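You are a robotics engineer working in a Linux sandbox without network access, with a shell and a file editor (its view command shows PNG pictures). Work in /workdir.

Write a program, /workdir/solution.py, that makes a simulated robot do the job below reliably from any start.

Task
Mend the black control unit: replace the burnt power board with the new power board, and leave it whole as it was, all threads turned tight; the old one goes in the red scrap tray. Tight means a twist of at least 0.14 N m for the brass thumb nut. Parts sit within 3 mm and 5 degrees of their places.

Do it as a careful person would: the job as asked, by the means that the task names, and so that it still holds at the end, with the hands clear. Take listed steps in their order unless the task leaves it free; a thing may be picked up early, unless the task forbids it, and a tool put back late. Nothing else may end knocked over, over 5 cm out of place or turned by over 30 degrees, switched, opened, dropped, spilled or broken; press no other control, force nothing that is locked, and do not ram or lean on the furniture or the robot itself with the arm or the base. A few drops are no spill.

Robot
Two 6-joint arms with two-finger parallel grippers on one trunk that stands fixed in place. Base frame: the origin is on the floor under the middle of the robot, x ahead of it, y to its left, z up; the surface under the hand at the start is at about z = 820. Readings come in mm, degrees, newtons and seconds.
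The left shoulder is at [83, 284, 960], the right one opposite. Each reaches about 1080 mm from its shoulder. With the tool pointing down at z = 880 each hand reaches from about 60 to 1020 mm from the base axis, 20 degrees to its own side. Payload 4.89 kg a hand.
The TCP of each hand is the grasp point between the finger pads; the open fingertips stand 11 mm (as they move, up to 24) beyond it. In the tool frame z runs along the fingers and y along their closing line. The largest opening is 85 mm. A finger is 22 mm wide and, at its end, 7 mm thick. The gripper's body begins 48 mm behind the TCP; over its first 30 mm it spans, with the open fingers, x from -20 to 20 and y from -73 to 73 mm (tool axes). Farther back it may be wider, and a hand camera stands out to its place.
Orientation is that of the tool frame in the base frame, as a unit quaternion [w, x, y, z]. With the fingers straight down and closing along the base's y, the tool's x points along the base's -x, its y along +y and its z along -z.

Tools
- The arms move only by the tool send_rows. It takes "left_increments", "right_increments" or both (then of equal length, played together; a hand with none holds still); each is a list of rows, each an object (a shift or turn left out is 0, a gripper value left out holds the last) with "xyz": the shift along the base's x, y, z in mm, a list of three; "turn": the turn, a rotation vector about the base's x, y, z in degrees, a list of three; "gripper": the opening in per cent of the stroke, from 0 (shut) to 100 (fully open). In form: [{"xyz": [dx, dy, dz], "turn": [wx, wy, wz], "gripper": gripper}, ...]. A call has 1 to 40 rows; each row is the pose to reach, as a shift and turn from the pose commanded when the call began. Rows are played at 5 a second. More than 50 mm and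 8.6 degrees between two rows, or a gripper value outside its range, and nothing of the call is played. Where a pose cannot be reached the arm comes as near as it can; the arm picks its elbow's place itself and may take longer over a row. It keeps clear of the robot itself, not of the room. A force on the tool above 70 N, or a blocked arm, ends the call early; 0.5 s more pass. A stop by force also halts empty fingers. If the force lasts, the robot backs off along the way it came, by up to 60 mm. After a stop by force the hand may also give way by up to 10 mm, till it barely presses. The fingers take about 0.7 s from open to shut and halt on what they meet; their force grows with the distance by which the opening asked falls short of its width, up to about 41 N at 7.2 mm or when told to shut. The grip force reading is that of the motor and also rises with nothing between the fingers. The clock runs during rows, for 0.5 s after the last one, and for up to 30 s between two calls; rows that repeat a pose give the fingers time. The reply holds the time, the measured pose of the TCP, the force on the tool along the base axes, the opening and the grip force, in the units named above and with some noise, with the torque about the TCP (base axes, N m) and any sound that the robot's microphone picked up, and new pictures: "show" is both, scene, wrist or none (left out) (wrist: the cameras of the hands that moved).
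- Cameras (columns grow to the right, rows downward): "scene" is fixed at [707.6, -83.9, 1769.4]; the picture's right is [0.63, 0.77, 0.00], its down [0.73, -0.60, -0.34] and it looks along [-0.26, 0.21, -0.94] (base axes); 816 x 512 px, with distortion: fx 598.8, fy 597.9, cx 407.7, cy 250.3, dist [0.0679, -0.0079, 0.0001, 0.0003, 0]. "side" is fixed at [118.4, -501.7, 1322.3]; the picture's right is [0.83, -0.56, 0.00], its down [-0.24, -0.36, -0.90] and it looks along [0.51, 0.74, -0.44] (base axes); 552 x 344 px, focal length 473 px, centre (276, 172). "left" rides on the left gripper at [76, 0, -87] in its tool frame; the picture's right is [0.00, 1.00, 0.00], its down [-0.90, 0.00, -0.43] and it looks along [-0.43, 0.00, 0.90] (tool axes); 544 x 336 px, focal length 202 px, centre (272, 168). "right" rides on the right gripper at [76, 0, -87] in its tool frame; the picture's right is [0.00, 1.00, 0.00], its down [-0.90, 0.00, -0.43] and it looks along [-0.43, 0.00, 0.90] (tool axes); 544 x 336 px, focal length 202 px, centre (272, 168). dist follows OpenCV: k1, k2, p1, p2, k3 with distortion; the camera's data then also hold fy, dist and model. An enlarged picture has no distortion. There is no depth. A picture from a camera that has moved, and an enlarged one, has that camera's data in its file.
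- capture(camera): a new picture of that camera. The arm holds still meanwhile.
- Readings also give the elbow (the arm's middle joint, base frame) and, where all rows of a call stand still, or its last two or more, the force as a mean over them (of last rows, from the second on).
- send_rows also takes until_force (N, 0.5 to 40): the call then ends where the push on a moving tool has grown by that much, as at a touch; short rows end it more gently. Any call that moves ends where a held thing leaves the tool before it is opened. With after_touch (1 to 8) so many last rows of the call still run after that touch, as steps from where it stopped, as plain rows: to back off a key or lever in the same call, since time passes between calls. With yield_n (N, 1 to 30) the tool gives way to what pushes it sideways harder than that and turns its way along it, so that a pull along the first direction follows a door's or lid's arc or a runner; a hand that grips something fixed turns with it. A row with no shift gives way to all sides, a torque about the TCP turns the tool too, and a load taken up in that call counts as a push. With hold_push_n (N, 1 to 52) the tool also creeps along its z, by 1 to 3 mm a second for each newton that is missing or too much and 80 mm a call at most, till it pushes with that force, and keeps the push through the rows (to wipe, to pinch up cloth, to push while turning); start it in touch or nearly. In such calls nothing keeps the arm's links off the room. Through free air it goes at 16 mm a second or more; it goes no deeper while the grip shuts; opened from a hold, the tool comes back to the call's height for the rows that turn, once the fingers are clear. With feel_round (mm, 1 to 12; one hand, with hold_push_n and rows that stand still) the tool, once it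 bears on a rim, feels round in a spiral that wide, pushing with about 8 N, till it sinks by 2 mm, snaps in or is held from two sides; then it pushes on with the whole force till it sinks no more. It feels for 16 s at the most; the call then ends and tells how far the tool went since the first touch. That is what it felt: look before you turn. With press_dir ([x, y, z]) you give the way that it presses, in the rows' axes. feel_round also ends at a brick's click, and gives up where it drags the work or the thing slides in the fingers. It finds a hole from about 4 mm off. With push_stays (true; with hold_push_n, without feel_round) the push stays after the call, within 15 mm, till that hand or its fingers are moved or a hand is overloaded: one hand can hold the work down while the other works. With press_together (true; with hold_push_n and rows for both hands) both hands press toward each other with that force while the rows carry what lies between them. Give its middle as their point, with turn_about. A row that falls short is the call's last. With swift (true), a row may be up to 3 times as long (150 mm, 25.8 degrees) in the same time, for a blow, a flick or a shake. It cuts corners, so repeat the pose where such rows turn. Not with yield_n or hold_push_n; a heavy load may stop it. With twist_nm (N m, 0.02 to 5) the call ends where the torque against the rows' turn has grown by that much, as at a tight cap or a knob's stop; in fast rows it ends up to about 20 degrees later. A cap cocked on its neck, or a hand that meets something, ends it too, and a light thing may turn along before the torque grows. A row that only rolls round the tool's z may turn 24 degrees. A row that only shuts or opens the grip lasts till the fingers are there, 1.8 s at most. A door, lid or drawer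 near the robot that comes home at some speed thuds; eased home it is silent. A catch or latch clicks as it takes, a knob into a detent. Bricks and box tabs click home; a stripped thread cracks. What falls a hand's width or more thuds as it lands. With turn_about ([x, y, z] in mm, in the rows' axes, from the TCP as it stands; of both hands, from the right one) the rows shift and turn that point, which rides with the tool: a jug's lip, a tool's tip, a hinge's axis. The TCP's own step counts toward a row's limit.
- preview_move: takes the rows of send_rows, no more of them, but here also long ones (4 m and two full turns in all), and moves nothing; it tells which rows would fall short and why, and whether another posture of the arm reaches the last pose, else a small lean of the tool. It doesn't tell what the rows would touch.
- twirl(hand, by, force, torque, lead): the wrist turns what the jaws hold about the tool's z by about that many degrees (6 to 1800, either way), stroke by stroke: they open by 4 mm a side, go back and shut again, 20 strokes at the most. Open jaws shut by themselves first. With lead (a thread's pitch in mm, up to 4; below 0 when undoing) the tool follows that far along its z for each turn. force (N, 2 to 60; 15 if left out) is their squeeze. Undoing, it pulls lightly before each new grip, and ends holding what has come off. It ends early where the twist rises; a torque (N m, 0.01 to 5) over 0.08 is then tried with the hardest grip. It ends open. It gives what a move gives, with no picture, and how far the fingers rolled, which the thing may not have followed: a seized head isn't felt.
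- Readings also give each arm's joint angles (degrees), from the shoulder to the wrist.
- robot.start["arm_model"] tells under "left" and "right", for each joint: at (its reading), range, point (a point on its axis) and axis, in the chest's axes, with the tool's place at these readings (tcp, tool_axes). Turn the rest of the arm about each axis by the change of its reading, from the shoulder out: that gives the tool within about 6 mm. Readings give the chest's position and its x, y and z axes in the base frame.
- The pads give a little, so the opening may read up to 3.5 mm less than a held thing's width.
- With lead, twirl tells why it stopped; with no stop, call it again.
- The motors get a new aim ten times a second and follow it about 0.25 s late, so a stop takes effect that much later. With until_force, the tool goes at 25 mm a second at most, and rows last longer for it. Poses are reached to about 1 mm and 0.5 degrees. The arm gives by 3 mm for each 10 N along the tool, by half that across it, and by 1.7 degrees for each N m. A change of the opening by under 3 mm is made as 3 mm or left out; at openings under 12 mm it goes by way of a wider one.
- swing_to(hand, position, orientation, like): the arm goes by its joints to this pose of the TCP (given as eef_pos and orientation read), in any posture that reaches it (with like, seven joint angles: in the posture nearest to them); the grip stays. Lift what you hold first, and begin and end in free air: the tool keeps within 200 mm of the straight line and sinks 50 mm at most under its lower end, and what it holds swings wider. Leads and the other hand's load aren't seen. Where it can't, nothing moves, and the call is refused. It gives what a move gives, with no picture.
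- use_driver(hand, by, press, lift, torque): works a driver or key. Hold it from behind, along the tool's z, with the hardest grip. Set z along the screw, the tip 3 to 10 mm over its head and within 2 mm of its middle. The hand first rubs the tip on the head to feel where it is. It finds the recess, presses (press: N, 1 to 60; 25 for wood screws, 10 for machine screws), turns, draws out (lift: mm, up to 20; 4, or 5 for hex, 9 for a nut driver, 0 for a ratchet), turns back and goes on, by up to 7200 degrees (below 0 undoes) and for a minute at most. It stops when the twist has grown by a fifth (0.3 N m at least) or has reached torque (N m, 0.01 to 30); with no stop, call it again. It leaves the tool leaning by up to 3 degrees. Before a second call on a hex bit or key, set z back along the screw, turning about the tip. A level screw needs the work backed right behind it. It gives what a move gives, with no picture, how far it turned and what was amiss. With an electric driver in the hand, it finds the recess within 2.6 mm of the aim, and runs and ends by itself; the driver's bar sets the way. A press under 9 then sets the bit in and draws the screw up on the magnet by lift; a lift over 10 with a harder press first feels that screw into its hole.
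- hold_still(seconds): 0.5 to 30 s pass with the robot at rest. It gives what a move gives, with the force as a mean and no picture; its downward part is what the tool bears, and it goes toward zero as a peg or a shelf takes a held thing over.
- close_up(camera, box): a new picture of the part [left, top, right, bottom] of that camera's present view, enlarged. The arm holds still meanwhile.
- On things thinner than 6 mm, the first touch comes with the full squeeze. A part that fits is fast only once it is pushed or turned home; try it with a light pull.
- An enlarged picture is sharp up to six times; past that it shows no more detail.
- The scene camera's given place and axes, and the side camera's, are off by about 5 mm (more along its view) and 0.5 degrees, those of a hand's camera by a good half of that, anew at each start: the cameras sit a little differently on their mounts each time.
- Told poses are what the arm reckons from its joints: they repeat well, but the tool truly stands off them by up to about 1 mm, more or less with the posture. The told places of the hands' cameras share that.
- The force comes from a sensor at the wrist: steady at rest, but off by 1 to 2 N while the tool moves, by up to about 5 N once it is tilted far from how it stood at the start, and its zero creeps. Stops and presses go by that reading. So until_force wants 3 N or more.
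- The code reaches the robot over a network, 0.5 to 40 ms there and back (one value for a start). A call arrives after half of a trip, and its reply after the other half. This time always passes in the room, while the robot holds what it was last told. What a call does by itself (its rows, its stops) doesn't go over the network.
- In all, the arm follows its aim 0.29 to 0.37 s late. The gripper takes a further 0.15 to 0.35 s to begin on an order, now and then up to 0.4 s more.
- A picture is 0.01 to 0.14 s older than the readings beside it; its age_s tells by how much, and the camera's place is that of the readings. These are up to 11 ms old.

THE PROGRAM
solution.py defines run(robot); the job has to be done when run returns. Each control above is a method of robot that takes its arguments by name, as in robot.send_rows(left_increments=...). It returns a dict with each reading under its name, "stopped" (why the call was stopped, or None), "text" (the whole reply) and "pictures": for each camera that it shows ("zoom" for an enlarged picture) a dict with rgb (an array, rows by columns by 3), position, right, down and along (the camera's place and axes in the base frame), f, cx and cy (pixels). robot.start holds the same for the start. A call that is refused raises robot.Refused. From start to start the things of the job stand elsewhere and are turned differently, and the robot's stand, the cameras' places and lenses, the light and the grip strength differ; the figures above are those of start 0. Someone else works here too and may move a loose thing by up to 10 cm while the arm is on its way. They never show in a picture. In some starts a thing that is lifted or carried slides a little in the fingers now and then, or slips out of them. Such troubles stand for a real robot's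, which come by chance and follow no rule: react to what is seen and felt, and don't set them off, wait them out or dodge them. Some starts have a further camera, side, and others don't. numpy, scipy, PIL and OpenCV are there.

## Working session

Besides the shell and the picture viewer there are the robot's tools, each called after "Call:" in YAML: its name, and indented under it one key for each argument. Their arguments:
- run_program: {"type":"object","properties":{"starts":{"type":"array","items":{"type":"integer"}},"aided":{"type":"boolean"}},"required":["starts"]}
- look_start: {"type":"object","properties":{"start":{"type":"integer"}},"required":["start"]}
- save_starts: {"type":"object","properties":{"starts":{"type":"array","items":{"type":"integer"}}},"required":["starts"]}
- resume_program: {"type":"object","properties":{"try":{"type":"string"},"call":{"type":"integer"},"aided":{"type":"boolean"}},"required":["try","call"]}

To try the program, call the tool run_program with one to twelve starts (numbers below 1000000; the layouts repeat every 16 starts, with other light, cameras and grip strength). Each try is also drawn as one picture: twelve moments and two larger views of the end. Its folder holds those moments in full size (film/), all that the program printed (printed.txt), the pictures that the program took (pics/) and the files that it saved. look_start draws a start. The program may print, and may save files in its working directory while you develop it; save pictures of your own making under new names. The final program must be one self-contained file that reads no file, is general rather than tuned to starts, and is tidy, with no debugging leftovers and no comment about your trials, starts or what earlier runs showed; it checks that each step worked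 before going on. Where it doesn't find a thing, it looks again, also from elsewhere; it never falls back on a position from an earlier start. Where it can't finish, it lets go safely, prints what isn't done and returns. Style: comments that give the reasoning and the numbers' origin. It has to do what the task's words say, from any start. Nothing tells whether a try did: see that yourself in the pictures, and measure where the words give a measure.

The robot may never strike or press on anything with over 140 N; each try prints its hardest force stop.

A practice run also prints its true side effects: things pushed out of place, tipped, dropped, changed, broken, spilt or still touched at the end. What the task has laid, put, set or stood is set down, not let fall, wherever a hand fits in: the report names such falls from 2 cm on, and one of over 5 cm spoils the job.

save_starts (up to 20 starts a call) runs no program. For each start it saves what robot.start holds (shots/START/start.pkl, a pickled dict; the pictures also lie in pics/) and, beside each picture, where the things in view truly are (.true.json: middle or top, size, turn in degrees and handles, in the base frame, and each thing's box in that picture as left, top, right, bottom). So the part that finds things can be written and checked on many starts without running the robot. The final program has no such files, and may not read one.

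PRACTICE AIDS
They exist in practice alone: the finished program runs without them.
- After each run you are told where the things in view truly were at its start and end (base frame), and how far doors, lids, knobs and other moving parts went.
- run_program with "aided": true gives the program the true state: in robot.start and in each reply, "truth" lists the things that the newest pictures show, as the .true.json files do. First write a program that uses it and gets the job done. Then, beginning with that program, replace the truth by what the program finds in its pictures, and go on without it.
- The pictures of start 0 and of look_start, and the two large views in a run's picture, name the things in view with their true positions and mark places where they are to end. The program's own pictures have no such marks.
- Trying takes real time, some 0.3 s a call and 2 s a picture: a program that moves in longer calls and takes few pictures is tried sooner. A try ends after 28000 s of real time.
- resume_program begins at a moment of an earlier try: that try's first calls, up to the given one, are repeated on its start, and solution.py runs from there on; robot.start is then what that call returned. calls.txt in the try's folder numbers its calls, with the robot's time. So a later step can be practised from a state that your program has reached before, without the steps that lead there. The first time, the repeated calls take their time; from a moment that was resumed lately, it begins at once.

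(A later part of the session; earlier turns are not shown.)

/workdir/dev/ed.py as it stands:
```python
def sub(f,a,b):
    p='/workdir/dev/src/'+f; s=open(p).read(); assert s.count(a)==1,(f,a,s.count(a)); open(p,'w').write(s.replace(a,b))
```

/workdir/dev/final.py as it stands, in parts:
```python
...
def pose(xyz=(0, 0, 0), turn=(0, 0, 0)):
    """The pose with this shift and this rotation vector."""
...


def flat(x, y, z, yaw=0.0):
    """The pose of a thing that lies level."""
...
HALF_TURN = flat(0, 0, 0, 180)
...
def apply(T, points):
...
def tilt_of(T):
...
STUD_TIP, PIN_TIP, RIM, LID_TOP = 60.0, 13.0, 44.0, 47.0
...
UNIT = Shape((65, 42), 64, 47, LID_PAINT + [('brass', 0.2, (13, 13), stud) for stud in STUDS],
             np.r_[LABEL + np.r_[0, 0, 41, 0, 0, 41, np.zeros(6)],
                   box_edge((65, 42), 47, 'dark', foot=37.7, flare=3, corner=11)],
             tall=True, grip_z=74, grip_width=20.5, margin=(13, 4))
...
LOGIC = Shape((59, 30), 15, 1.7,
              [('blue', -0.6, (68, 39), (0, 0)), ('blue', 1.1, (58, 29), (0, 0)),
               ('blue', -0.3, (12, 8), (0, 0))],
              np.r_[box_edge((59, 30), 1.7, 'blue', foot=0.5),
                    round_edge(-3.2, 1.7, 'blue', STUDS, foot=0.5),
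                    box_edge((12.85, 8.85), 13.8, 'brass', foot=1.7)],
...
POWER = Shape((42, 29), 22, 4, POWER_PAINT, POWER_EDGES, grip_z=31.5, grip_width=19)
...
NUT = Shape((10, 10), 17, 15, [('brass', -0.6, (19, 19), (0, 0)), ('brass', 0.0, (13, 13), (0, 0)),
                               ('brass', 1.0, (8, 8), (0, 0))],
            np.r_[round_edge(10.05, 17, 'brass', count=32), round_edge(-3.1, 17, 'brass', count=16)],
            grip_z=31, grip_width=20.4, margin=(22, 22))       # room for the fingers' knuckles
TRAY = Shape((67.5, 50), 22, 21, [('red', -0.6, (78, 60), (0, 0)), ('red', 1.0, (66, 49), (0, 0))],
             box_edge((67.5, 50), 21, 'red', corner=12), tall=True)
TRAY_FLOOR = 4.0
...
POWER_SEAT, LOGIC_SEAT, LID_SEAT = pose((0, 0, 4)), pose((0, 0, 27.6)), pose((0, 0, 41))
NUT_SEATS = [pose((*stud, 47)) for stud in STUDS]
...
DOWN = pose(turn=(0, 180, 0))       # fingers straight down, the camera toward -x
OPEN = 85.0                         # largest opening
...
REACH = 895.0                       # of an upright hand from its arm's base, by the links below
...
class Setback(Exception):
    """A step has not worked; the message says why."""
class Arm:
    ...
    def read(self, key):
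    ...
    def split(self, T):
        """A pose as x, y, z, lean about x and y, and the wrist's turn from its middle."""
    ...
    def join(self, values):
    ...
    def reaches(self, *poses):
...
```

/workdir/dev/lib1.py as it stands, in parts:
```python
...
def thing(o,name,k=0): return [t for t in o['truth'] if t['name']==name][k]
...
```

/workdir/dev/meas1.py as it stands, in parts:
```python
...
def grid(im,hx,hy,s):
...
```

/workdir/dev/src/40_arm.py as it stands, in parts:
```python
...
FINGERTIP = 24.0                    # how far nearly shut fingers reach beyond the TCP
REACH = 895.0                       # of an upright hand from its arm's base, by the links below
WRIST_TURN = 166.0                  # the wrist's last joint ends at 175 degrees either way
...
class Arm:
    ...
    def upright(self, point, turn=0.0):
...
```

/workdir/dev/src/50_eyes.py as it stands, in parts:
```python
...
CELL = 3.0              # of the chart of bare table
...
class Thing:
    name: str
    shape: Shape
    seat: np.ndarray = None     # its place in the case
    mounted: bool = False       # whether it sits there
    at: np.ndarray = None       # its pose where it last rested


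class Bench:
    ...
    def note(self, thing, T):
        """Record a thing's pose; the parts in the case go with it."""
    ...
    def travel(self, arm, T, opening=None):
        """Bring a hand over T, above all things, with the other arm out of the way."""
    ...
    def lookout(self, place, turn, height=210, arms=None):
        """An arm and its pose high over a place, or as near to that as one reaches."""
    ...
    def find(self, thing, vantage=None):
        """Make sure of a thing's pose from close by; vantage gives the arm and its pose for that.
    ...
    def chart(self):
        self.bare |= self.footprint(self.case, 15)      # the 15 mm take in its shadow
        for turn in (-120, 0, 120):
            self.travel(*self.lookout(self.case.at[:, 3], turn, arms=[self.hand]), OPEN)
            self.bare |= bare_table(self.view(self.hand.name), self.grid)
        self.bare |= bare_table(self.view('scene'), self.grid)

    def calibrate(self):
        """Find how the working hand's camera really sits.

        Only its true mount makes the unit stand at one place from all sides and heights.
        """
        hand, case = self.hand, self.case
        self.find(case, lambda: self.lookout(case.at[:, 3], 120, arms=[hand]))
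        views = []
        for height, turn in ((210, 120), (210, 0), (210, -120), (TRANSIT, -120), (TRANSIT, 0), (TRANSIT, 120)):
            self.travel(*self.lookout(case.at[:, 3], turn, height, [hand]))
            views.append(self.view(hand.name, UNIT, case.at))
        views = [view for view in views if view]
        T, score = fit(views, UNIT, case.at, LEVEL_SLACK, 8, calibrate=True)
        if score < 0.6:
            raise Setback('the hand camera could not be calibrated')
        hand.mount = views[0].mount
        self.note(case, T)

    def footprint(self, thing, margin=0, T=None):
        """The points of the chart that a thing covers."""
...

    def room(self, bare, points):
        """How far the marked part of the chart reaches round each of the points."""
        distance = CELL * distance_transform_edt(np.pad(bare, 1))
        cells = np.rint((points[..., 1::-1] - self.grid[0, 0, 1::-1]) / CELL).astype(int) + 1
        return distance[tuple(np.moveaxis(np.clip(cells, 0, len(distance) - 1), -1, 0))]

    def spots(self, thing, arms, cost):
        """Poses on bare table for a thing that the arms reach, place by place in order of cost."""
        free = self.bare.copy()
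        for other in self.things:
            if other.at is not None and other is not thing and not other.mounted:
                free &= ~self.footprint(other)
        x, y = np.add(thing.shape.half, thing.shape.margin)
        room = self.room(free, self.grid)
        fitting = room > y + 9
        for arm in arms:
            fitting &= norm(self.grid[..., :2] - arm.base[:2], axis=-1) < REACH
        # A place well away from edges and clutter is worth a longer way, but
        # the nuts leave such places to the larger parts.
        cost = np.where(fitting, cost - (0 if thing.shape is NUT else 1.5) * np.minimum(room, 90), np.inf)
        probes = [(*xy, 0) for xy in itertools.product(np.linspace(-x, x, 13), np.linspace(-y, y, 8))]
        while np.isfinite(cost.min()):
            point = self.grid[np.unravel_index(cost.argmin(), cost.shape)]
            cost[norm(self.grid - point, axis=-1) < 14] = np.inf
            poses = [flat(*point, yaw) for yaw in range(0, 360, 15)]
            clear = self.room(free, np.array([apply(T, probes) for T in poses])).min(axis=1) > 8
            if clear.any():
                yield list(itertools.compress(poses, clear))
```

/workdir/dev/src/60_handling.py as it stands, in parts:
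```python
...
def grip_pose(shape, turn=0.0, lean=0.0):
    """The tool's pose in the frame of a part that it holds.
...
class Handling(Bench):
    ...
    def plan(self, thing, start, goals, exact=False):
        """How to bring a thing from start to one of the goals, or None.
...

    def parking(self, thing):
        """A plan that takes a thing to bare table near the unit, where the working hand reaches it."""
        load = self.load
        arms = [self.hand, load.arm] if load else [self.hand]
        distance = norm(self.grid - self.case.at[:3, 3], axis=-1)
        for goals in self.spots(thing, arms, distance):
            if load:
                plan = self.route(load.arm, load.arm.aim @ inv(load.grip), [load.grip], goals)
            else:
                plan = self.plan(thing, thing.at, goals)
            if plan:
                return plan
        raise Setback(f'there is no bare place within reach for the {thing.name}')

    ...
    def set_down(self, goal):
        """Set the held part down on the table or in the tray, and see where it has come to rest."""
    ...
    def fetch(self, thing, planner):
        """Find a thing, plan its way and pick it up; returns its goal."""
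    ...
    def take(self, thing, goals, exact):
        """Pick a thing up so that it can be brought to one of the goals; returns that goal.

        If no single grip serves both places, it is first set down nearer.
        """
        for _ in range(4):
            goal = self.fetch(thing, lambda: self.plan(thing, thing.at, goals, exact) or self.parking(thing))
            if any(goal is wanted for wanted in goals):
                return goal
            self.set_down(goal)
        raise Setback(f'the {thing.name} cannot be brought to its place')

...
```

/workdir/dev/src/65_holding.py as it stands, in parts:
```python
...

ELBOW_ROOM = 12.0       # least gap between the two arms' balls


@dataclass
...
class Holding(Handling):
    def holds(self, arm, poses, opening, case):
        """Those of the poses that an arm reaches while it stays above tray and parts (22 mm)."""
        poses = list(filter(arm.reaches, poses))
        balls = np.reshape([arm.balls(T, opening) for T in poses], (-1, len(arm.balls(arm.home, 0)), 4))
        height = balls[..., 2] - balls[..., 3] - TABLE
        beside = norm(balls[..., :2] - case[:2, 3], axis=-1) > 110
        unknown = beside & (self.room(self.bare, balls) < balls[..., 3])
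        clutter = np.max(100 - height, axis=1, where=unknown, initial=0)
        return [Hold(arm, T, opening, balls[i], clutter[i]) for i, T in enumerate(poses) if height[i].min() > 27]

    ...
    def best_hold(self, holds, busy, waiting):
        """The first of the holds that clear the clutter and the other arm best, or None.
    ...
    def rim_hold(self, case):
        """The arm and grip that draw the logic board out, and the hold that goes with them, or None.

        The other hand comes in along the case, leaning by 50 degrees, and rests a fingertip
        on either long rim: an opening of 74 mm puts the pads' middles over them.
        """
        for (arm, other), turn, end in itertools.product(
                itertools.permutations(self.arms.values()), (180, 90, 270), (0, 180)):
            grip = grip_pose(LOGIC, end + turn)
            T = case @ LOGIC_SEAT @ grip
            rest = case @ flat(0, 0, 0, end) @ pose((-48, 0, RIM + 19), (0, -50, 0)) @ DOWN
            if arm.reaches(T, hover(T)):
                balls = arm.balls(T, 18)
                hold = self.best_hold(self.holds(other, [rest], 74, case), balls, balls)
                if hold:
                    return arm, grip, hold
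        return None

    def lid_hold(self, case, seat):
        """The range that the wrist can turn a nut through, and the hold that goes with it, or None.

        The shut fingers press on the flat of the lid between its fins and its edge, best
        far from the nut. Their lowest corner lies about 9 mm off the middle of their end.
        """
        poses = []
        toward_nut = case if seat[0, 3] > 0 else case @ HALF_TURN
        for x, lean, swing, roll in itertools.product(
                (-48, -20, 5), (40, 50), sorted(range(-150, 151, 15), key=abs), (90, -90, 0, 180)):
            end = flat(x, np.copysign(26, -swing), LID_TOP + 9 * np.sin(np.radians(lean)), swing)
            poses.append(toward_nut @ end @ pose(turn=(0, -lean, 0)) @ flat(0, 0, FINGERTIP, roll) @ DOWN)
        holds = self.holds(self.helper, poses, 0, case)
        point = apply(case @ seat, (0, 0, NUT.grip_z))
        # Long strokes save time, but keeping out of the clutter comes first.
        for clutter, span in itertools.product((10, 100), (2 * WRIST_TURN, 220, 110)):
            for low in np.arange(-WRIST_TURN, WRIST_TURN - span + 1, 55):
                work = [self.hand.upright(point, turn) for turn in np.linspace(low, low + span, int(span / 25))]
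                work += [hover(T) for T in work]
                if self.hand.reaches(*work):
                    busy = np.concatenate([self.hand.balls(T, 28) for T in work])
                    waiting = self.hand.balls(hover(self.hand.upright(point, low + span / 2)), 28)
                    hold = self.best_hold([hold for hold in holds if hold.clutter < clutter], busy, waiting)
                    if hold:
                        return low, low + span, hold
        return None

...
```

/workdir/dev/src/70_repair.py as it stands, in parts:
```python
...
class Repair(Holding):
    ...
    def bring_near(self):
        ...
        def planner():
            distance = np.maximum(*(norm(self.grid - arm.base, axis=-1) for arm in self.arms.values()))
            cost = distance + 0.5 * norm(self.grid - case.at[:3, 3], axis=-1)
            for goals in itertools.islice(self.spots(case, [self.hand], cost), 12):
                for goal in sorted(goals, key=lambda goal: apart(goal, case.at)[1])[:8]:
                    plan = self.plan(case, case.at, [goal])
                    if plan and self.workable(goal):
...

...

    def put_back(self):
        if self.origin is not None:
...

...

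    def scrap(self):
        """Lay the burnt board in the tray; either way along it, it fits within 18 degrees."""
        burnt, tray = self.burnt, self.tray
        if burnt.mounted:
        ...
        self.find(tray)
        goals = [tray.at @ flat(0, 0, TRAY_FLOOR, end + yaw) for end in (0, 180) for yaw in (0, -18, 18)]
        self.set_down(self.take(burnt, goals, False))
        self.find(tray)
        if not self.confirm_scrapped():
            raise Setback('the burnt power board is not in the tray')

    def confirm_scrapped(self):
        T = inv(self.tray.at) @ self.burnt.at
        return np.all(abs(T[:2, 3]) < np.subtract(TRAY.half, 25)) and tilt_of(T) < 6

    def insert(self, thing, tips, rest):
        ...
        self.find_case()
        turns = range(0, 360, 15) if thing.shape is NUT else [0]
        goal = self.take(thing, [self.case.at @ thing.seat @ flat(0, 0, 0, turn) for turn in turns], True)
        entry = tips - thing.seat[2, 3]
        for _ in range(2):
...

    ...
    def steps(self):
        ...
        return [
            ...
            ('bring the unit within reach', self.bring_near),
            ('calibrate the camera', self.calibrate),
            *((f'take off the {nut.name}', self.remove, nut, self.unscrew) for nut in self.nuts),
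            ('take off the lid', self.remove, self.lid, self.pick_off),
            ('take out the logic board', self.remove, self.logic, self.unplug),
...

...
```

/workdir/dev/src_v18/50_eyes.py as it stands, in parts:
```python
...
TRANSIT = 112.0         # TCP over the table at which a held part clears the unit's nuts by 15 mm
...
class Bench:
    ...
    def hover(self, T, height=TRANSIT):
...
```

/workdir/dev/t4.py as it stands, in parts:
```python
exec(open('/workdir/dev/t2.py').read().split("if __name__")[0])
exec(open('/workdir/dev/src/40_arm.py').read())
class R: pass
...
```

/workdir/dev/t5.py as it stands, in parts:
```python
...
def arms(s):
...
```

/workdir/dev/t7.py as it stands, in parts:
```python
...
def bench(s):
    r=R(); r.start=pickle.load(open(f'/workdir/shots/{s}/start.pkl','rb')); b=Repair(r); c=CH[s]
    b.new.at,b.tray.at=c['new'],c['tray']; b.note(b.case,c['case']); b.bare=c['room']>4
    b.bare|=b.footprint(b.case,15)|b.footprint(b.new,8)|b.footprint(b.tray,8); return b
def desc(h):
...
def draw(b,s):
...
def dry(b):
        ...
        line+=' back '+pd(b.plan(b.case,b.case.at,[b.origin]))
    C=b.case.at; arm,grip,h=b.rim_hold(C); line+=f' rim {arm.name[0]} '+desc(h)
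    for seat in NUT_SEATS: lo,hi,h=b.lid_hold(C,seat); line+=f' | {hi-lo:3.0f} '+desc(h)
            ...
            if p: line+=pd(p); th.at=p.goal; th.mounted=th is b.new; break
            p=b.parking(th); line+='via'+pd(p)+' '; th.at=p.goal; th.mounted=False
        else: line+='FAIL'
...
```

View /workdir/dev/charts.png

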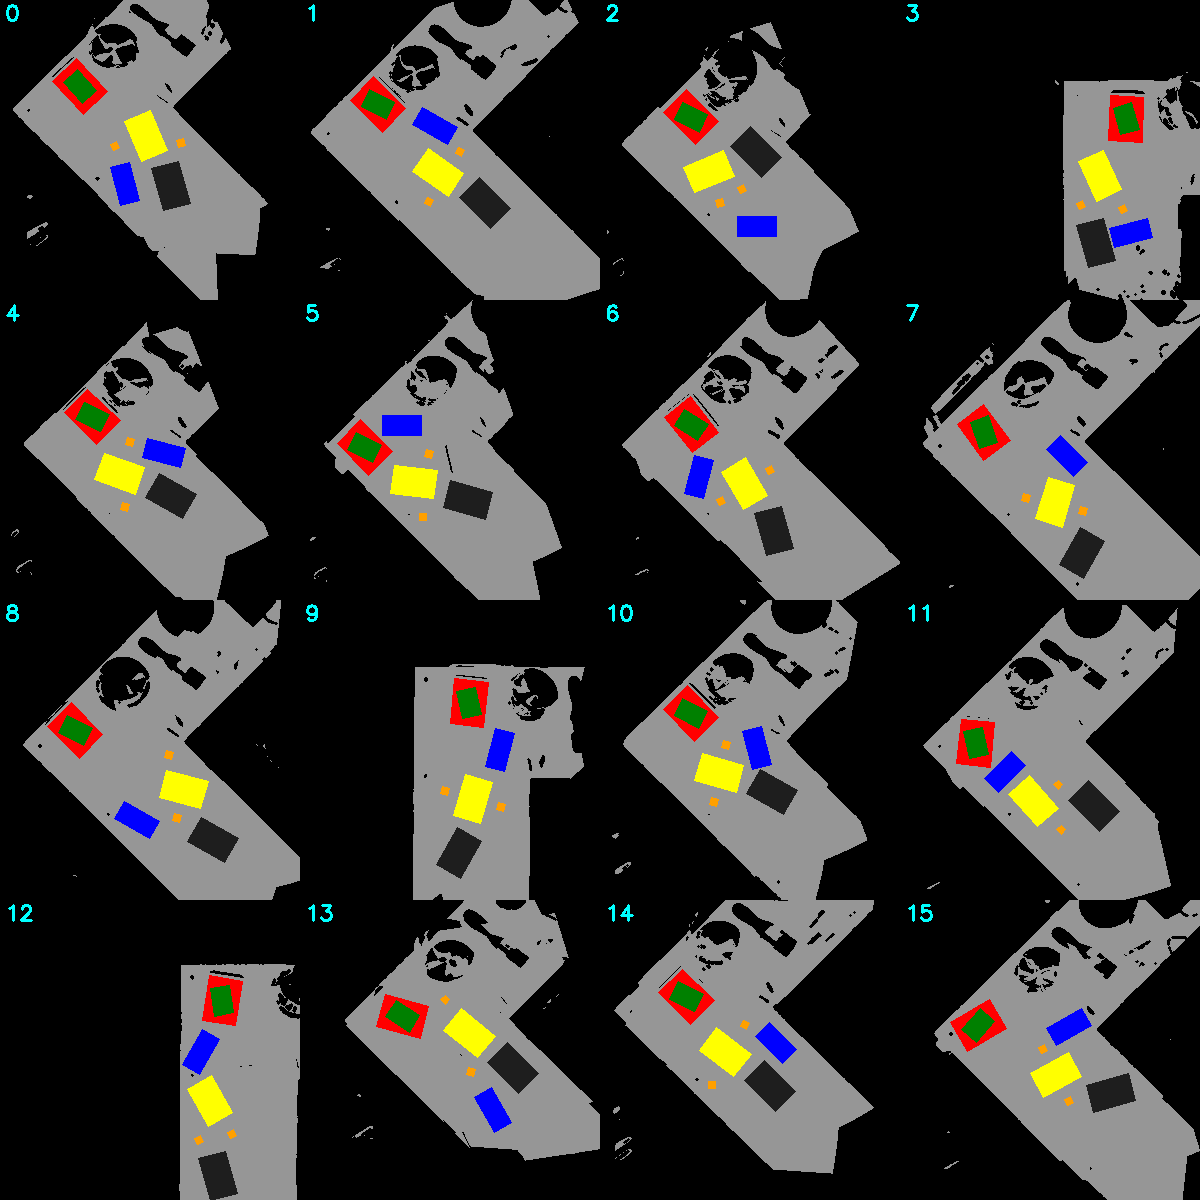

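```bash
cd /workdir/dev; python - <<'E'
from ed import sub
s=open('src/50_eyes.py').read()
a=s.index("        fitting = room > y + 9")
s=s[:a]+'''        # A place well away from edges and clutter is worth a longer way, but
        # the nuts leave such places to the larger parts.
        cost = cost - (0 if thing.shape is NUT else 1.5) * np.minimum(room, 90)
        for arm in arms:
            cost[norm(self.grid[..., :2] - arm.base[:2], axis=-1) > REACH] = np.inf
        probes = [(*xy, 0) for xy in itertools.product(np.linspace(-x, x, 13), np.linspace(-y, y, 8))]
        for margin in (22, 8):      # with the wider one, no neighbour's edge can be taken for its own
            left = np.where(room > y + margin, cost, np.inf)
            while np.isfinite(left.min()):
                point = self.grid[np.unravel_index(left.argmin(), left.shape)]
                left[norm(self.grid - point, axis=-1) < 14] = np.inf
                poses = [flat(*point, yaw) for yaw in range(0, 360, 15)]
                clear = self.at_points(room, np.array([apply(T, probes) for T in poses])).min(axis=1) > margin
                if clear.any():
                    yield list(itertools.compress(poses, clear))
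'''
a=s.index("    def room(self"); b=s.index("    def spots(")
s=s[:a]+'''    def at_points(self, chart, points):
        cells = np.rint((points[..., 1::-1] - self.grid[0, 0, 1::-1]) / CELL).astype(int)
        return chart[tuple(np.moveaxis(np.clip(cells, 0, len(chart) - 1), -1, 0))]

'''+s[b:]
s=s.replace("room = self.room(free, self.grid)","room = distance_transform_edt(free, CELL)")
open('src/50_eyes.py','w').write(s)
sub('65_holding.py',"        unknown = beside & (self.room(self.bare, balls) < balls[..., 3])\n","        room = self.at_points(distance_transform_edt(self.bare, CELL), balls)\n        unknown = beside & (room < balls[..., 3])\n")
sub('65_holding.py','''        for (arm, other), turn, end in itertools.product(
                itertools.permutations(self.arms.values()), (180, 90, 270), (0, 180)):
            grip = grip_pose(LOGIC, end + turn)
            T = case @ LOGIC_SEAT @ grip
            rest = case @ flat(0, 0, 0, end) @ pose((-48, 0, RIM + 19), (0, -50, 0)) @ DOWN
            if arm.reaches(T, hover(T)):
                balls = arm.balls(T, 18)
                hold = self.best_hold(self.holds(other, [rest], 74, case), balls, balls)
                if hold:
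                    return arm, grip, hold
''','''        for clutter, (arm, other), turn, end in itertools.product(
                CLUTTER, itertools.permutations(self.arms.values()), (180, 90, 270), (0, 180)):
            grip = grip_pose(LOGIC, end + turn)
            T = case @ LOGIC_SEAT @ grip
            rest = case @ flat(0, 0, 0, end) @ pose((-48, 0, RIM + 19), (0, -50, 0)) @ DOWN
            if arm.reaches(T, hover(T)):
                holds = self.holds(other, [rest, rest @ HALF_TURN], 74, case)
                balls = arm.balls(T, 18)
                hold = self.best_hold([hold for hold in holds if hold.clutter < clutter], balls, balls)
                if hold:
                    return arm, grip, hold
''')
sub('65_holding.py',"itertools.product((10, 100), (2","itertools.product(CLUTTER, (2")
sub('65_holding.py',"between the two arms' balls\n","between the two arms' balls\nCLUTTER = (25, 100)     # dips allowed at first, which only the beaker would meet, and at need\n")
E
sh build.sh;  time OMP_NUM_THREADS=1 python t7.py
cat > t9.py <<'E'
exec(open('/workdir/dev/t7.py').read().split("if __name__")[0])
def trial(i):
    rng=np.random.default_rng(i); b=bench(9); b.bare[:]=True; b.bare[0]=False
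    x,y,yaw=rng.uniform(520,930),rng.uniform(-220,120),rng.uniform(-180,180); C=flat(x,y,820,yaw); b.note(b.case,C)
    t=time.time(); S=pose((6,0,0))@C; w=[b.rim_hold(S)]+[b.lid_hold(S,s) for s in NUT_SEATS]; bad=0
    if all(w):
        for k in range(2):
            P=C@flat(*rng.normal(0,2,2),0,rng.normal(0,1)); bad+=not(b.rim_hold(P) and all(b.lid_hold(P,s) for s in NUT_SEATS))
    return int(x),int(y),int(yaw),''.join('01'[bool(k)] for k in w),bad,w[0][0].name[0] if w[0] else '-'
if __name__=='__main__':
    from multiprocessing import Pool
    out=sorted(Pool(2).map(trial,range(120)))
    print('unworkable',[o[:4] for o in out if o[3]!='111']); print('flaky',[o for o in out if o[4]]); print('left',sum(o[5]=='l' for o in out))
E
time OMP_NUM_THREADS=1 python t9.py
```

```text
1576 solution.py
 0 rim r l50 w2 c 0 | 332 l40 w2 c 0 | 220 l40 w3 c 0 r0:114 r0:128 r0:168 r0:165 | r0 | r0 7s
 1 rim r l50 w2 c 1 | 332 l40 w2 c 0 | 220 l40 w2 c 0 r0:113 r0:122 r0:168 r0:186 | r0 | r0 6s
 2 rim r l50 w2 c 0 | 332 l40 w2 c 0 | 332 l40 w2 c 0 r0:114 r0:140 r0:177 r0:240 | r0 | viar0 viar0 viar0 viar0 FAIL 5s
 3Setback('there is no bare place within reach for the logic board')[830.3 -77.2]-65.23203281502765
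 4 rim r l50 w2 c14 | 332 l40 w2 c 0 | 332 l50 w2 c 0 r0:113 r0:126 r0:168 r0:234 | r0 | r0 5s
 5 rim l l50 w3 c22 | 332 l40 w2 c 0 | 332 l40 w2 c 3 r0:114 r0:131 r0:192 l0:233 | r0 | r0 6s
 6 rim l l50 w2 c 0 | 332 l40 w2 c 0 | 220 l40 w2 c 0 r0:113 r0:113 r0:167 l0:228 | r0 | r0 7s
 7 rim r l50 w2 c 0 | 332 l40 w2 c 0 | 332 l40 w2 c 3 r0:112 r0:115 r0:169 r0:169 | r0 | r0 4s
 8 rim r l50 w2 c 0 | 332 l40 w2 c 0 | 220 l40 w2 c 3 r0:105 r0:126 r12:226! r0:162 | r0 | r0 6s
 9 rim r l50 w2 c 0 | 332 l40 w2 c 0 | 332 l50 w3 c 0 r0:112 r0:114 r0:168 r0:168 | r0 | r0 4s
10 rim r l50 w2 c13 | 332 l40 w2 c 0 | 332 l40 w2 c 0 r0:112 r0:122 r0:168 r0:245 | r0 | r0 7s
11 rim r l50 w2 c14 | 332 l40 w2 c 0 | 220 l40 w2 c 0 r0:111 r0:134 r0:219 r0:201 | r0 | r0 5s
12 MOVE r0 by 29 3 back r0 rim r l50 w2 c65 | 332 l40 w2 c 0 | 110 l50 w2 c 6 r0:138 r0:151 r12:184! r0:266 | l30 | viar25 r0 4s
13 rim r l50 w2 c11 | 332 l40 w2 c 0 | 220 l50 w2 c16 r0:138 r0:170 r12:257! r0:252 | r0 | r0 6s
14 rim r l50 w2 c15 | 332 l40 w2 c 0 | 332 l50 w2 c 0 r0:113 r0:131 r0:166 r0:210 | r0 | r0 6s
15 rim l l50 w2 c65 | 332 l40 w2 c 0 | 332 l40 w2 c 0 r0:108 r0:113 r0:163 l0:159 | r0 | r0 4s
unworkable [(729, 103, -128, '110'), (741, 90, -98, '110'), (749, 117, -109, '110'), (760, 60, -137, '110'), (766, -194, -53, '110'), (772, -160, 41, '011'), (776, 85, 99, '101'), (781, -128, -165, '011'), (781, 117, -145, '110'), (787, -205, -172, '011'), (796, -73, 7, '011'), (804, -1, -133, '110'), (804, 57, -56, '101'), (806, -113, -136, '011'), (807, -14, 15, '101'), (808, 4, -155, '110'), (818, 29, 17, '101'), (819, 15, 159, '110'), (820, 86, 89, '100'), (821, -213, -166, '011'), (824, 36, -12, '001'), (840, -14, 75, '101'), (842, -32, -92, '110'), (842, 63, 17, '101'), (850, 54, 5, '101'), (850, 115, 65, '100'),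 (860, -97, 72, '001'), (861, 76, -101, '100'), (862, -17, -76, '000'), (863, -217, -96, '011'), (863, 15, -102, '010'), (866, -165, 20, '001'), (869, 80, 95, '100'), (870, -5, -137, '010'), (874, 70, 111, '000'), (876, -122, 37, '001'), (878, -166, 37, '001'), (886, -42, 63, '001'), (890, -196, 62, '001'), (897, -195, 152, '100'), (898, 15, -153, '000'), (901, -45, 76, '000'), (901, 98, -80, '000'), (906, -115, -88, '000'), (906, -97, 102, '000'), (906, -46, 171, '010'), (906, -42, -156, '010'), (906, 69, -154, '000'), (911, -149, 118, '000'), (911, 41, -134, '000'), (912, 28, 114, '000'), (922, -206, -135, '010'), (924, -35, -14, '000'), (929, 70, -101, '000')]
flaky [(817, -214, 173, '111', 1, 'r')]
left 21
real	0m46.783s
user	1m10.213s
sys	0m1.080s

real	4m40.824s
user	7m32.191s
sys	0m0.691s
```

```bash
cd /workdir/dev; python - <<'E'
from ed import sub
sub('50_eyes.py',"    at: np.ndarray = None       # its pose where it last rested\n","    at: np.ndarray = None       # its pose where it last rested\n    berth: np.ndarray = None    # a place on the table that is kept free for it\n")
sub('50_eyes.py','''    def spots(self, thing, arms, cost):
        """Poses on bare table for a thing that the arms reach, place by place in order of cost."""
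        free = self.bare.copy()
        for other in self.things:
            if other.at is not None and other is not thing and not other.mounted:
                free &= ~self.footprint(other)
''','''    def spots(self, thing, arms, cost=0.0):
        """Poses on bare table for a thing that the arms reach, place by place from the unit outward."""
        free = self.bare.copy()
        for other in self.things:
            T = other.berth if other.mounted else other.at
            if other is not thing and T is not None:
                free &= ~self.footprint(other, T=T)
''')
sub('50_eyes.py',"        cost = cost - (0 if","        cost = cost + norm(self.grid - self.case.at[:3, 3], axis=-1)\n        cost -= (0 if")
sub('50_eyes.py',"for margin in (22, 8):      # with the wider one, no neighbour's edge can be taken for its own","# The wider margin keeps a neighbour's edge from being taken for the thing's own.\n        for margin in (8,) if thing.shape is NUT else (20, 8):")
sub('60_handling.py','''    def parking(self, thing):
        """A plan that takes a thing to bare table near the unit, where the working hand reaches it."""
        load = self.load
        arms = [self.hand, load.arm] if load else [self.hand]
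        distance = norm(self.grid - self.case.at[:3, 3], axis=-1)
        for goals in self.spots(thing, arms, distance):
            if load:
''','''    def seats(self, thing):
        """The poses in which a part may sit in the case."""
        turns = range(0, 360, 15) if thing.shape is NUT else [0]
        return [self.case.at @ thing.seat @ flat(0, 0, 0, turn) for turn in turns]

    def parking(self, thing, then=None, exact=True):
        """A plan that takes a thing to bare table, from where it can go on: to then, or to its seat."""
        load = self.load
        if then is None and thing.shape not in (NUT, UNIT):
            then = self.seats(thing)
        for goals in self.spots(thing, [self.hand, load.arm] if load else [self.hand]):
            goals = [goal for goal in goals if then is None or self.plan(thing, goal, then, exact)]
            if load:
''')
sub('60_handling.py',"""            goal = self.fetch(thing, lambda: self.plan(thing, thing.at, goals, exact) or self.parking(thing))
""","""            goal = self.fetch(thing, lambda: self.plan(thing, thing.at, goals, exact)
                              or self.parking(thing, goals, exact))
""")
sub('70_repair.py','''        turns = range(0, 360, 15) if thing.shape is NUT else [0]
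        goal = self.take(thing, [self.case.at @ thing.seat @ flat(0, 0, 0, turn) for turn in turns], True)
''','''        goal = self.take(thing, self.seats(thing), True)
''')
sub('70_repair.py','''            cost = distance + 0.5 * norm(self.grid - case.at[:3, 3], axis=-1)
            for goals in itertools.islice(self.spots(case, [self.hand], cost), 12):
''','''            for goals in itertools.islice(self.spots(case, [self.hand], 3 * distance), 15):
''')
sub('70_repair.py','''    def put_back(self):''','''    def keep_berths(self):
        """Keep places free for the two large parts, lest the nuts, which come off first, take them."""
        drawing = self.rim_hold(self.case.at)
        for thing, arm in ((self.logic, drawing[0] if drawing else self.hand), (self.lid, self.hand)):
            thing.berth = next(self.spots(thing, [self.hand, arm]), [None])[0]

    def put_back(self):''')
sub('70_repair.py',"            ('calibrate the camera', self.calibrate),\n","            ('calibrate the camera', self.calibrate),\n            ('choose places for the parts', self.keep_berths),\n")
sub('40_arm.py',"REACH = 895.0 ","REACH = 885.0 ")
s=open('t7.py').read().replace("    C=b.case.at; arm","    b.keep_berths(); C=b.case.at; arm").replace("p=b.parking(th); line+='via'","p=b.parking(th,goals,exact); line+='via'"); open('t7.py','w').write(s)
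E
sh build.sh; python - <<'E'
exec(open('/workdir/dev/t7.py').read().split("if __name__")[0])
b=bench(0); print([max(r for r in range(800,950) if b.hand.reaches(b.hand.upright(np.r_[b.hand.base[0]+r,b.hand.base[1],z]))) for z in (850,900,932,980,1030)])
E
time OMP_NUM_THREADS=1 python t7.py
cat > t10.py <<'E'
exec(open('/workdir/dev/t7.py').read().split("if __name__")[0])
def trial(a):
    s,yaw=a; b=bench(s); b.note(b.case,flat(*b.case.at[:3,3],yaw))
    try: line=dry(b)
    except Exception as e: line=repr(e)
    return f'{s} {yaw} '+line
if __name__=='__main__':
    from multiprocessing import Pool
    for l in Pool(2).map(trial,list(itertools.product((3,8,9,12,13),range(0,180,30)))):
        if 'MOVE' in l or 'back' in l or 'rror' in l or '!' in l or 'FAIL' in l: print(l)
E
time OMP_NUM_THREADS=1 python t10.py
```

```text
1592 solution.py
[908, 898, 890, 875, 856]
 0 rim r l50 w2 c 0 | 332 l40 w2 c 0 | 220 l40 w3 c 0 r0:110 r0:118 r0:170 r0:115 | r0 | r0 7s
 1 rim r l50 w2 c 1 | 332 l40 w2 c 0 | 220 l40 w2 c 0 r0:99 r0:107 r0:168 r0:125 | r0 | r0 5s
 2 rim r l50 w2 c 0 | 332 l40 w2 c 0 | 332 l40 w2 c 0 r0:138 r0:196 r0:162 r0:114 | r0 | viar0 r0 5s
 3 rim r l50 w2 c 0 | 332 l40 w2 c 0 | 110 l50 w2 c 6 r0:102 r0:130 r0:253 r0:158 | l12 | viar12 r0 4s
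 4 rim r l50 w2 c14 | 332 l40 w2 c 0 | 332 l50 w2 c 0 r0:102 r0:103 r0:168 r0:129 | r0 | r0 5s
 5 rim l l50 w3 c22 | 332 l40 w2 c 0 | 332 l40 w2 c 3 r0:101 r0:179 r0:184 l0:132 | r0 | r0 5s
 6 rim l l50 w2 c 0 | 332 l40 w2 c 0 | 220 l40 w2 c 0 r0:90 r0:97 r0:167 l0:110 | r0 | r0 6s
 7 rim r l50 w2 c 0 | 332 l40 w2 c 0 | 332 l40 w2 c 3 r0:98 r0:110 r0:169 r0:158 | r0 | r0 3s
 8 rim r l50 w2 c 0 | 332 l40 w2 c 0 | 220 l40 w2 c 3 r0:105 r0:124 r0:178 r0:135 | r0 | r0 4s
 9 rim r l50 w2 c 0 | 332 l40 w2 c 0 | 332 l50 w3 c 0 r0:93 r0:95 r0:168 r0:112 | r0 | r0 3s
10 rim r l50 w2 c13 | 332 l40 w2 c 0 | 332 l40 w2 c 0 r0:90 r0:101 r0:168 r0:136 | r0 | r0 6s
11 rim r l50 w2 c14 | 332 l40 w2 c 0 | 220 l40 w2 c 0 r0:120 r0:138 r0:179 r0:136 | r0 | r0 7s
12Setback('there is no bare place within reach for the burnt power board')[ 875. -147.]-90.00000000000001
13 rim r l50 w2 c11 | 332 l40 w2 c 0 | 220 l50 w2 c16 r0:122 r0:170 r0:200 r0:166 | r0 | r0 6s
14 rim r l50 w2 c15 | 332 l40 w2 c 0 | 332 l50 w2 c 0 r0:102 r0:105 r0:168 r0:118 | r0 | r0 6s
15 rim l l50 w2 c65 | 332 l40 w2 c 0 | 332 l40 w2 c 0 r0:121 r0:123 r0:135 l0:137 | r0 | r0 4s
3 0 Setback('there is no bare place within reach for the logic board')
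3 30 Setback('there is no bare place within reach for the logic board')
3 60 Setback('there is no bare place within reach for the logic board')
3 90 Setback('there is no bare place within reach for the new power board')
8 30  MOVE r0 by 72 60 back r0 rim l l50 w2 c 0 | 332 l50 w2 c 0 | 332 l40 w2 c 0 r0:102 r0:117 r0:177 l0:160 | r0 | r0 7s
8 60  MOVE r0 by 72 30 back r0 rim l l50 w2 c 0 | 332 l50 w2 c 0 | 332 l40 w2 c 0 r0:102 r0:117 r0:177 l0:160 | r0 | r0 5s
9 0  MOVE r0 by 74 45 back r0 rim l l50 w2 c65 | 332 l40 w2 c 3 | 332 l40 w2 c 0 r0:121 r0:124 r0:134 l0:155 | r0 | r0 5s
9 30  MOVE r0 by 74 15 back r0 rim l l50 w2 c65 | 332 l40 w2 c 3 | 332 l40 w2 c 0 r0:121 r0:124 r0:134 l0:155 | r0 | r0 5s
9 60  MOVE r0 by 74 15 back r0 rim l l50 w2 c65 | 332 l40 w2 c 3 | 332 l40 w2 c 0 r0:121 r0:124 r0:134 l0:155 | r0 | r0 5s
12 0 Setback('there is no bare place within reach for the burnt power board')
12 30 Setback('there is no bare place within reach for the burnt power board')
12 60 Setback('there is no bare place within reach for the burnt power board')
12 90 Setback('there is no bare place within reach for the burnt power board')
12 120 Setback('there is no bare place within reach for the burnt power board')
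12 150 Setback('there is no bare place within reach for the burnt power board')
real	0m44.824s
user	1m14.152s
sys	0m1.307s

real	1m13.666s
user	2m2.650s
sys	0m2.942s
```

```bash
cd /workdir/dev; python - <<'E'
from ed import sub
sub('50_eyes.py',"    def spots(self, thing, arms, cost=0.0):","    def spots(self, thing, arms, reach=REACH, cost=0.0):")
sub('50_eyes.py',"axis=-1) > REACH] = np.inf","axis=-1) > reach] = np.inf")
sub('70_repair.py',"self.spots(case, [self.hand], 3 * distance)","self.spots(case, [self.hand], cost=3 * distance)")
sub('60_handling.py',"""        for goals in self.spots(thing, [self.hand, load.arm] if load else [self.hand]):
""","""        if exact:
            spots = self.spots(thing, [self.hand, load.arm] if load else [self.hand])
        else:       # to be handed over; a lean of 25 degrees adds 100 mm of reach
            spots = self.spots(thing, self.arms.values(), REACH + 100)
        for goals in spots:
""")
sub('70_repair.py','''        """Keep places free for the two large parts, lest the nuts, which come off first, take them."""
''','''        """Keep places free for the large parts, the hardest to serve first.

        The two power boards, if they have to change grips on their way, share one place.
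        """
        for thing, goals, exact in ((self.new, self.seats(self.new), True),
                                    (self.burnt, self.tray_places(), False)):
            if not self.plan(thing, thing.at, goals, exact):
                self.burnt.berth = None
                self.burnt.berth = self.parking(thing, goals, exact).goal
''')
sub('70_repair.py','''    def scrap(self):
        """Lay the burnt board in the tray; either way along it, it fits within 18 degrees."""
''','''    def tray_places(self):
        """Either way along the tray, a board fits in it within 18 degrees."""
        return [self.tray.at @ flat(0, 0, TRAY_FLOOR, end + yaw) for end in (0, 180) for yaw in (0, -18, 18)]

    def scrap(self):
''')
sub('70_repair.py','''        goals = [tray.at @ flat(0, 0, TRAY_FLOOR, end + yaw) for end in (0, 180) for yaw in (0, -18, 18)]
        self.set_down(self.take(burnt, goals, False))
        self.find(tray)
        if not self.confirm_scrapped():
            raise Setback('the burnt power board is not in the tray')

    def confirm_scrapped(self):
        T = inv(self.tray.at) @ self.burnt.at
        return np.all(abs(T[:2, 3]) < np.subtract(TRAY.half, 25)) and tilt_of(T) < 6
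''','''        self.set_down(self.take(burnt, self.tray_places(), False))
        self.find(tray)
        T = inv(tray.at) @ burnt.at
        if np.any(abs(T[:2, 3]) > np.subtract(TRAY.half, POWER.half[1])) or tilt_of(T) > 6:
            raise Setback('the burnt power board is not in the tray')
''')
sub('50_eyes.py','''        for turn in (-120, 0, 120):
            self.travel(*self.lookout(self.case.at[:, 3], turn, arms=[self.hand]), OPEN)
''','''        # The second place is on the working hand's side, where it reaches most of the table.
        for aside, turn in ((0, -120), (0, 0), (0, 120), (-200, 120), (-200, 0), (-200, -120)):
            self.travel(*self.lookout(self.case.at[:2, 3] + (0, aside), turn, arms=[self.hand]), OPEN)
''')
sub('50_eyes.py',"for height, turn in ((210, 120), (210, 0), (210, -120), (TRANSIT, -120), (TRANSIT, 0), (TRANSIT, 120)):","for height, turn in ((210, -120), (210, 0), (210, 120), (TRANSIT, 120), (TRANSIT, 0), (TRANSIT, -120)):")
sub('50_eyes.py',"self.lookout(case.at[:, 3], 120, arms=[hand])","self.lookout(case.at[:, 3], -120, arms=[hand])")
s=open('t7.py').read().replace("b.bare=c['room']>4","b.bare=c['room']>4\n    if s==3: b.bare[(b.grid[...,1]<-170)&(abs(b.grid[...,0]-860)<165)]=True"); open('t7.py','w').write(s)
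E
sh build.sh; time OMP_NUM_THREADS=1 python t7.py | sed -n '3,4p;13,14p'; time OMP_NUM_THREADS=1 python t10.py | grep -v "^[89]"
```

```text
1604 solution.py
 2 rim r l50 w2 c 0 | 332 l40 w2 c 0 | 332 l40 w2 c 0 r0:126 r0:187 r0:232 r0:165 | r0 | viar0 r0 5s
 3 rim r l50 w2 c 0 | 332 l40 w2 c 0 | 110 l50 w2 c 6 r0:130 r0:310 r0:285 r0:172 | l12 | viar12 r0 4s
12Setback('there is no bare place within reach for the second thumb nut')[ 875. -147.]-90.00000000000001
13 rim r l50 w2 c11 | 332 l40 w2 c 0 | 220 l50 w2 c16 r0:122 r0:170 r0:200 r0:166 | r0 | r0 9s
3 0 Setback('there is no bare place within reach for the logic board')
3 30 Setback('there is no bare place within reach for the logic board')
3 60 Setback('there is no bare place within reach for the logic board')
12 0 Setback('there is no bare place within reach for the second thumb nut')
12 30 Setback('there is no bare place within reach for the second thumb nut')
12 60 Setback('there is no bare place within reach for the second thumb nut')
12 90 Setback('there is no bare place within reach for the second thumb nut')
12 120 Setback('there is no bare place within reach for the second thumb nut')
12 150 Setback('there is no bare place within reach for the second thumb nut')
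real	0m47.237s
user	1m15.212s
sys	0m1.601s

real	1m13.790s
user	2m0.173s
sys	0m2.959s
```

```bash
cd /workdir/dev; cat > t11.py <<'E'
exec(open('/workdir/dev/t7.py').read().split("if __name__")[0])
ims=[]
for s,yaw in ((12,None),(3,0),(3,None)):
    b=bench(s)
    if yaw is not None: b.note(b.case,flat(*b.case.at[:3,3],yaw))
    try: print(dry(b))
    except Exception as e: print(e)
    im=draw(b,s)
    P=lambda xy:tuple(np.int32(((xy[0]-50)/3-60,349-(xy[1]+600)/3)))
    for a in b.arms.values(): cv2.circle(im,P(a.base),int(885/3),(255,0,255),1)
    for t in b.things:
        if t.berth is not None:
            x,y=t.shape.half; cv2.polylines(im,[np.array([P(p) for p in apply(t.berth,[(x,y,0),(-x,y,0),(-x,-y,0),(x,-y,0)])])],True,(255,255,255),1)
    ims.append(cv2.resize(im[:,130:],None,fx=2,fy=2))
cv2.imwrite('a.png',np.hstack(ims))
E
python t11.py
```

```text
there is no bare place within reach for the second thumb nut
there is no bare place within reach for the logic board
 rim r l50 w2 c 0 | 332 l40 w2 c 0 | 110 l50 w2 c 6 r0:130 r0:310 r0:285 r0:172 | l12 | viar12 r0 4s
```

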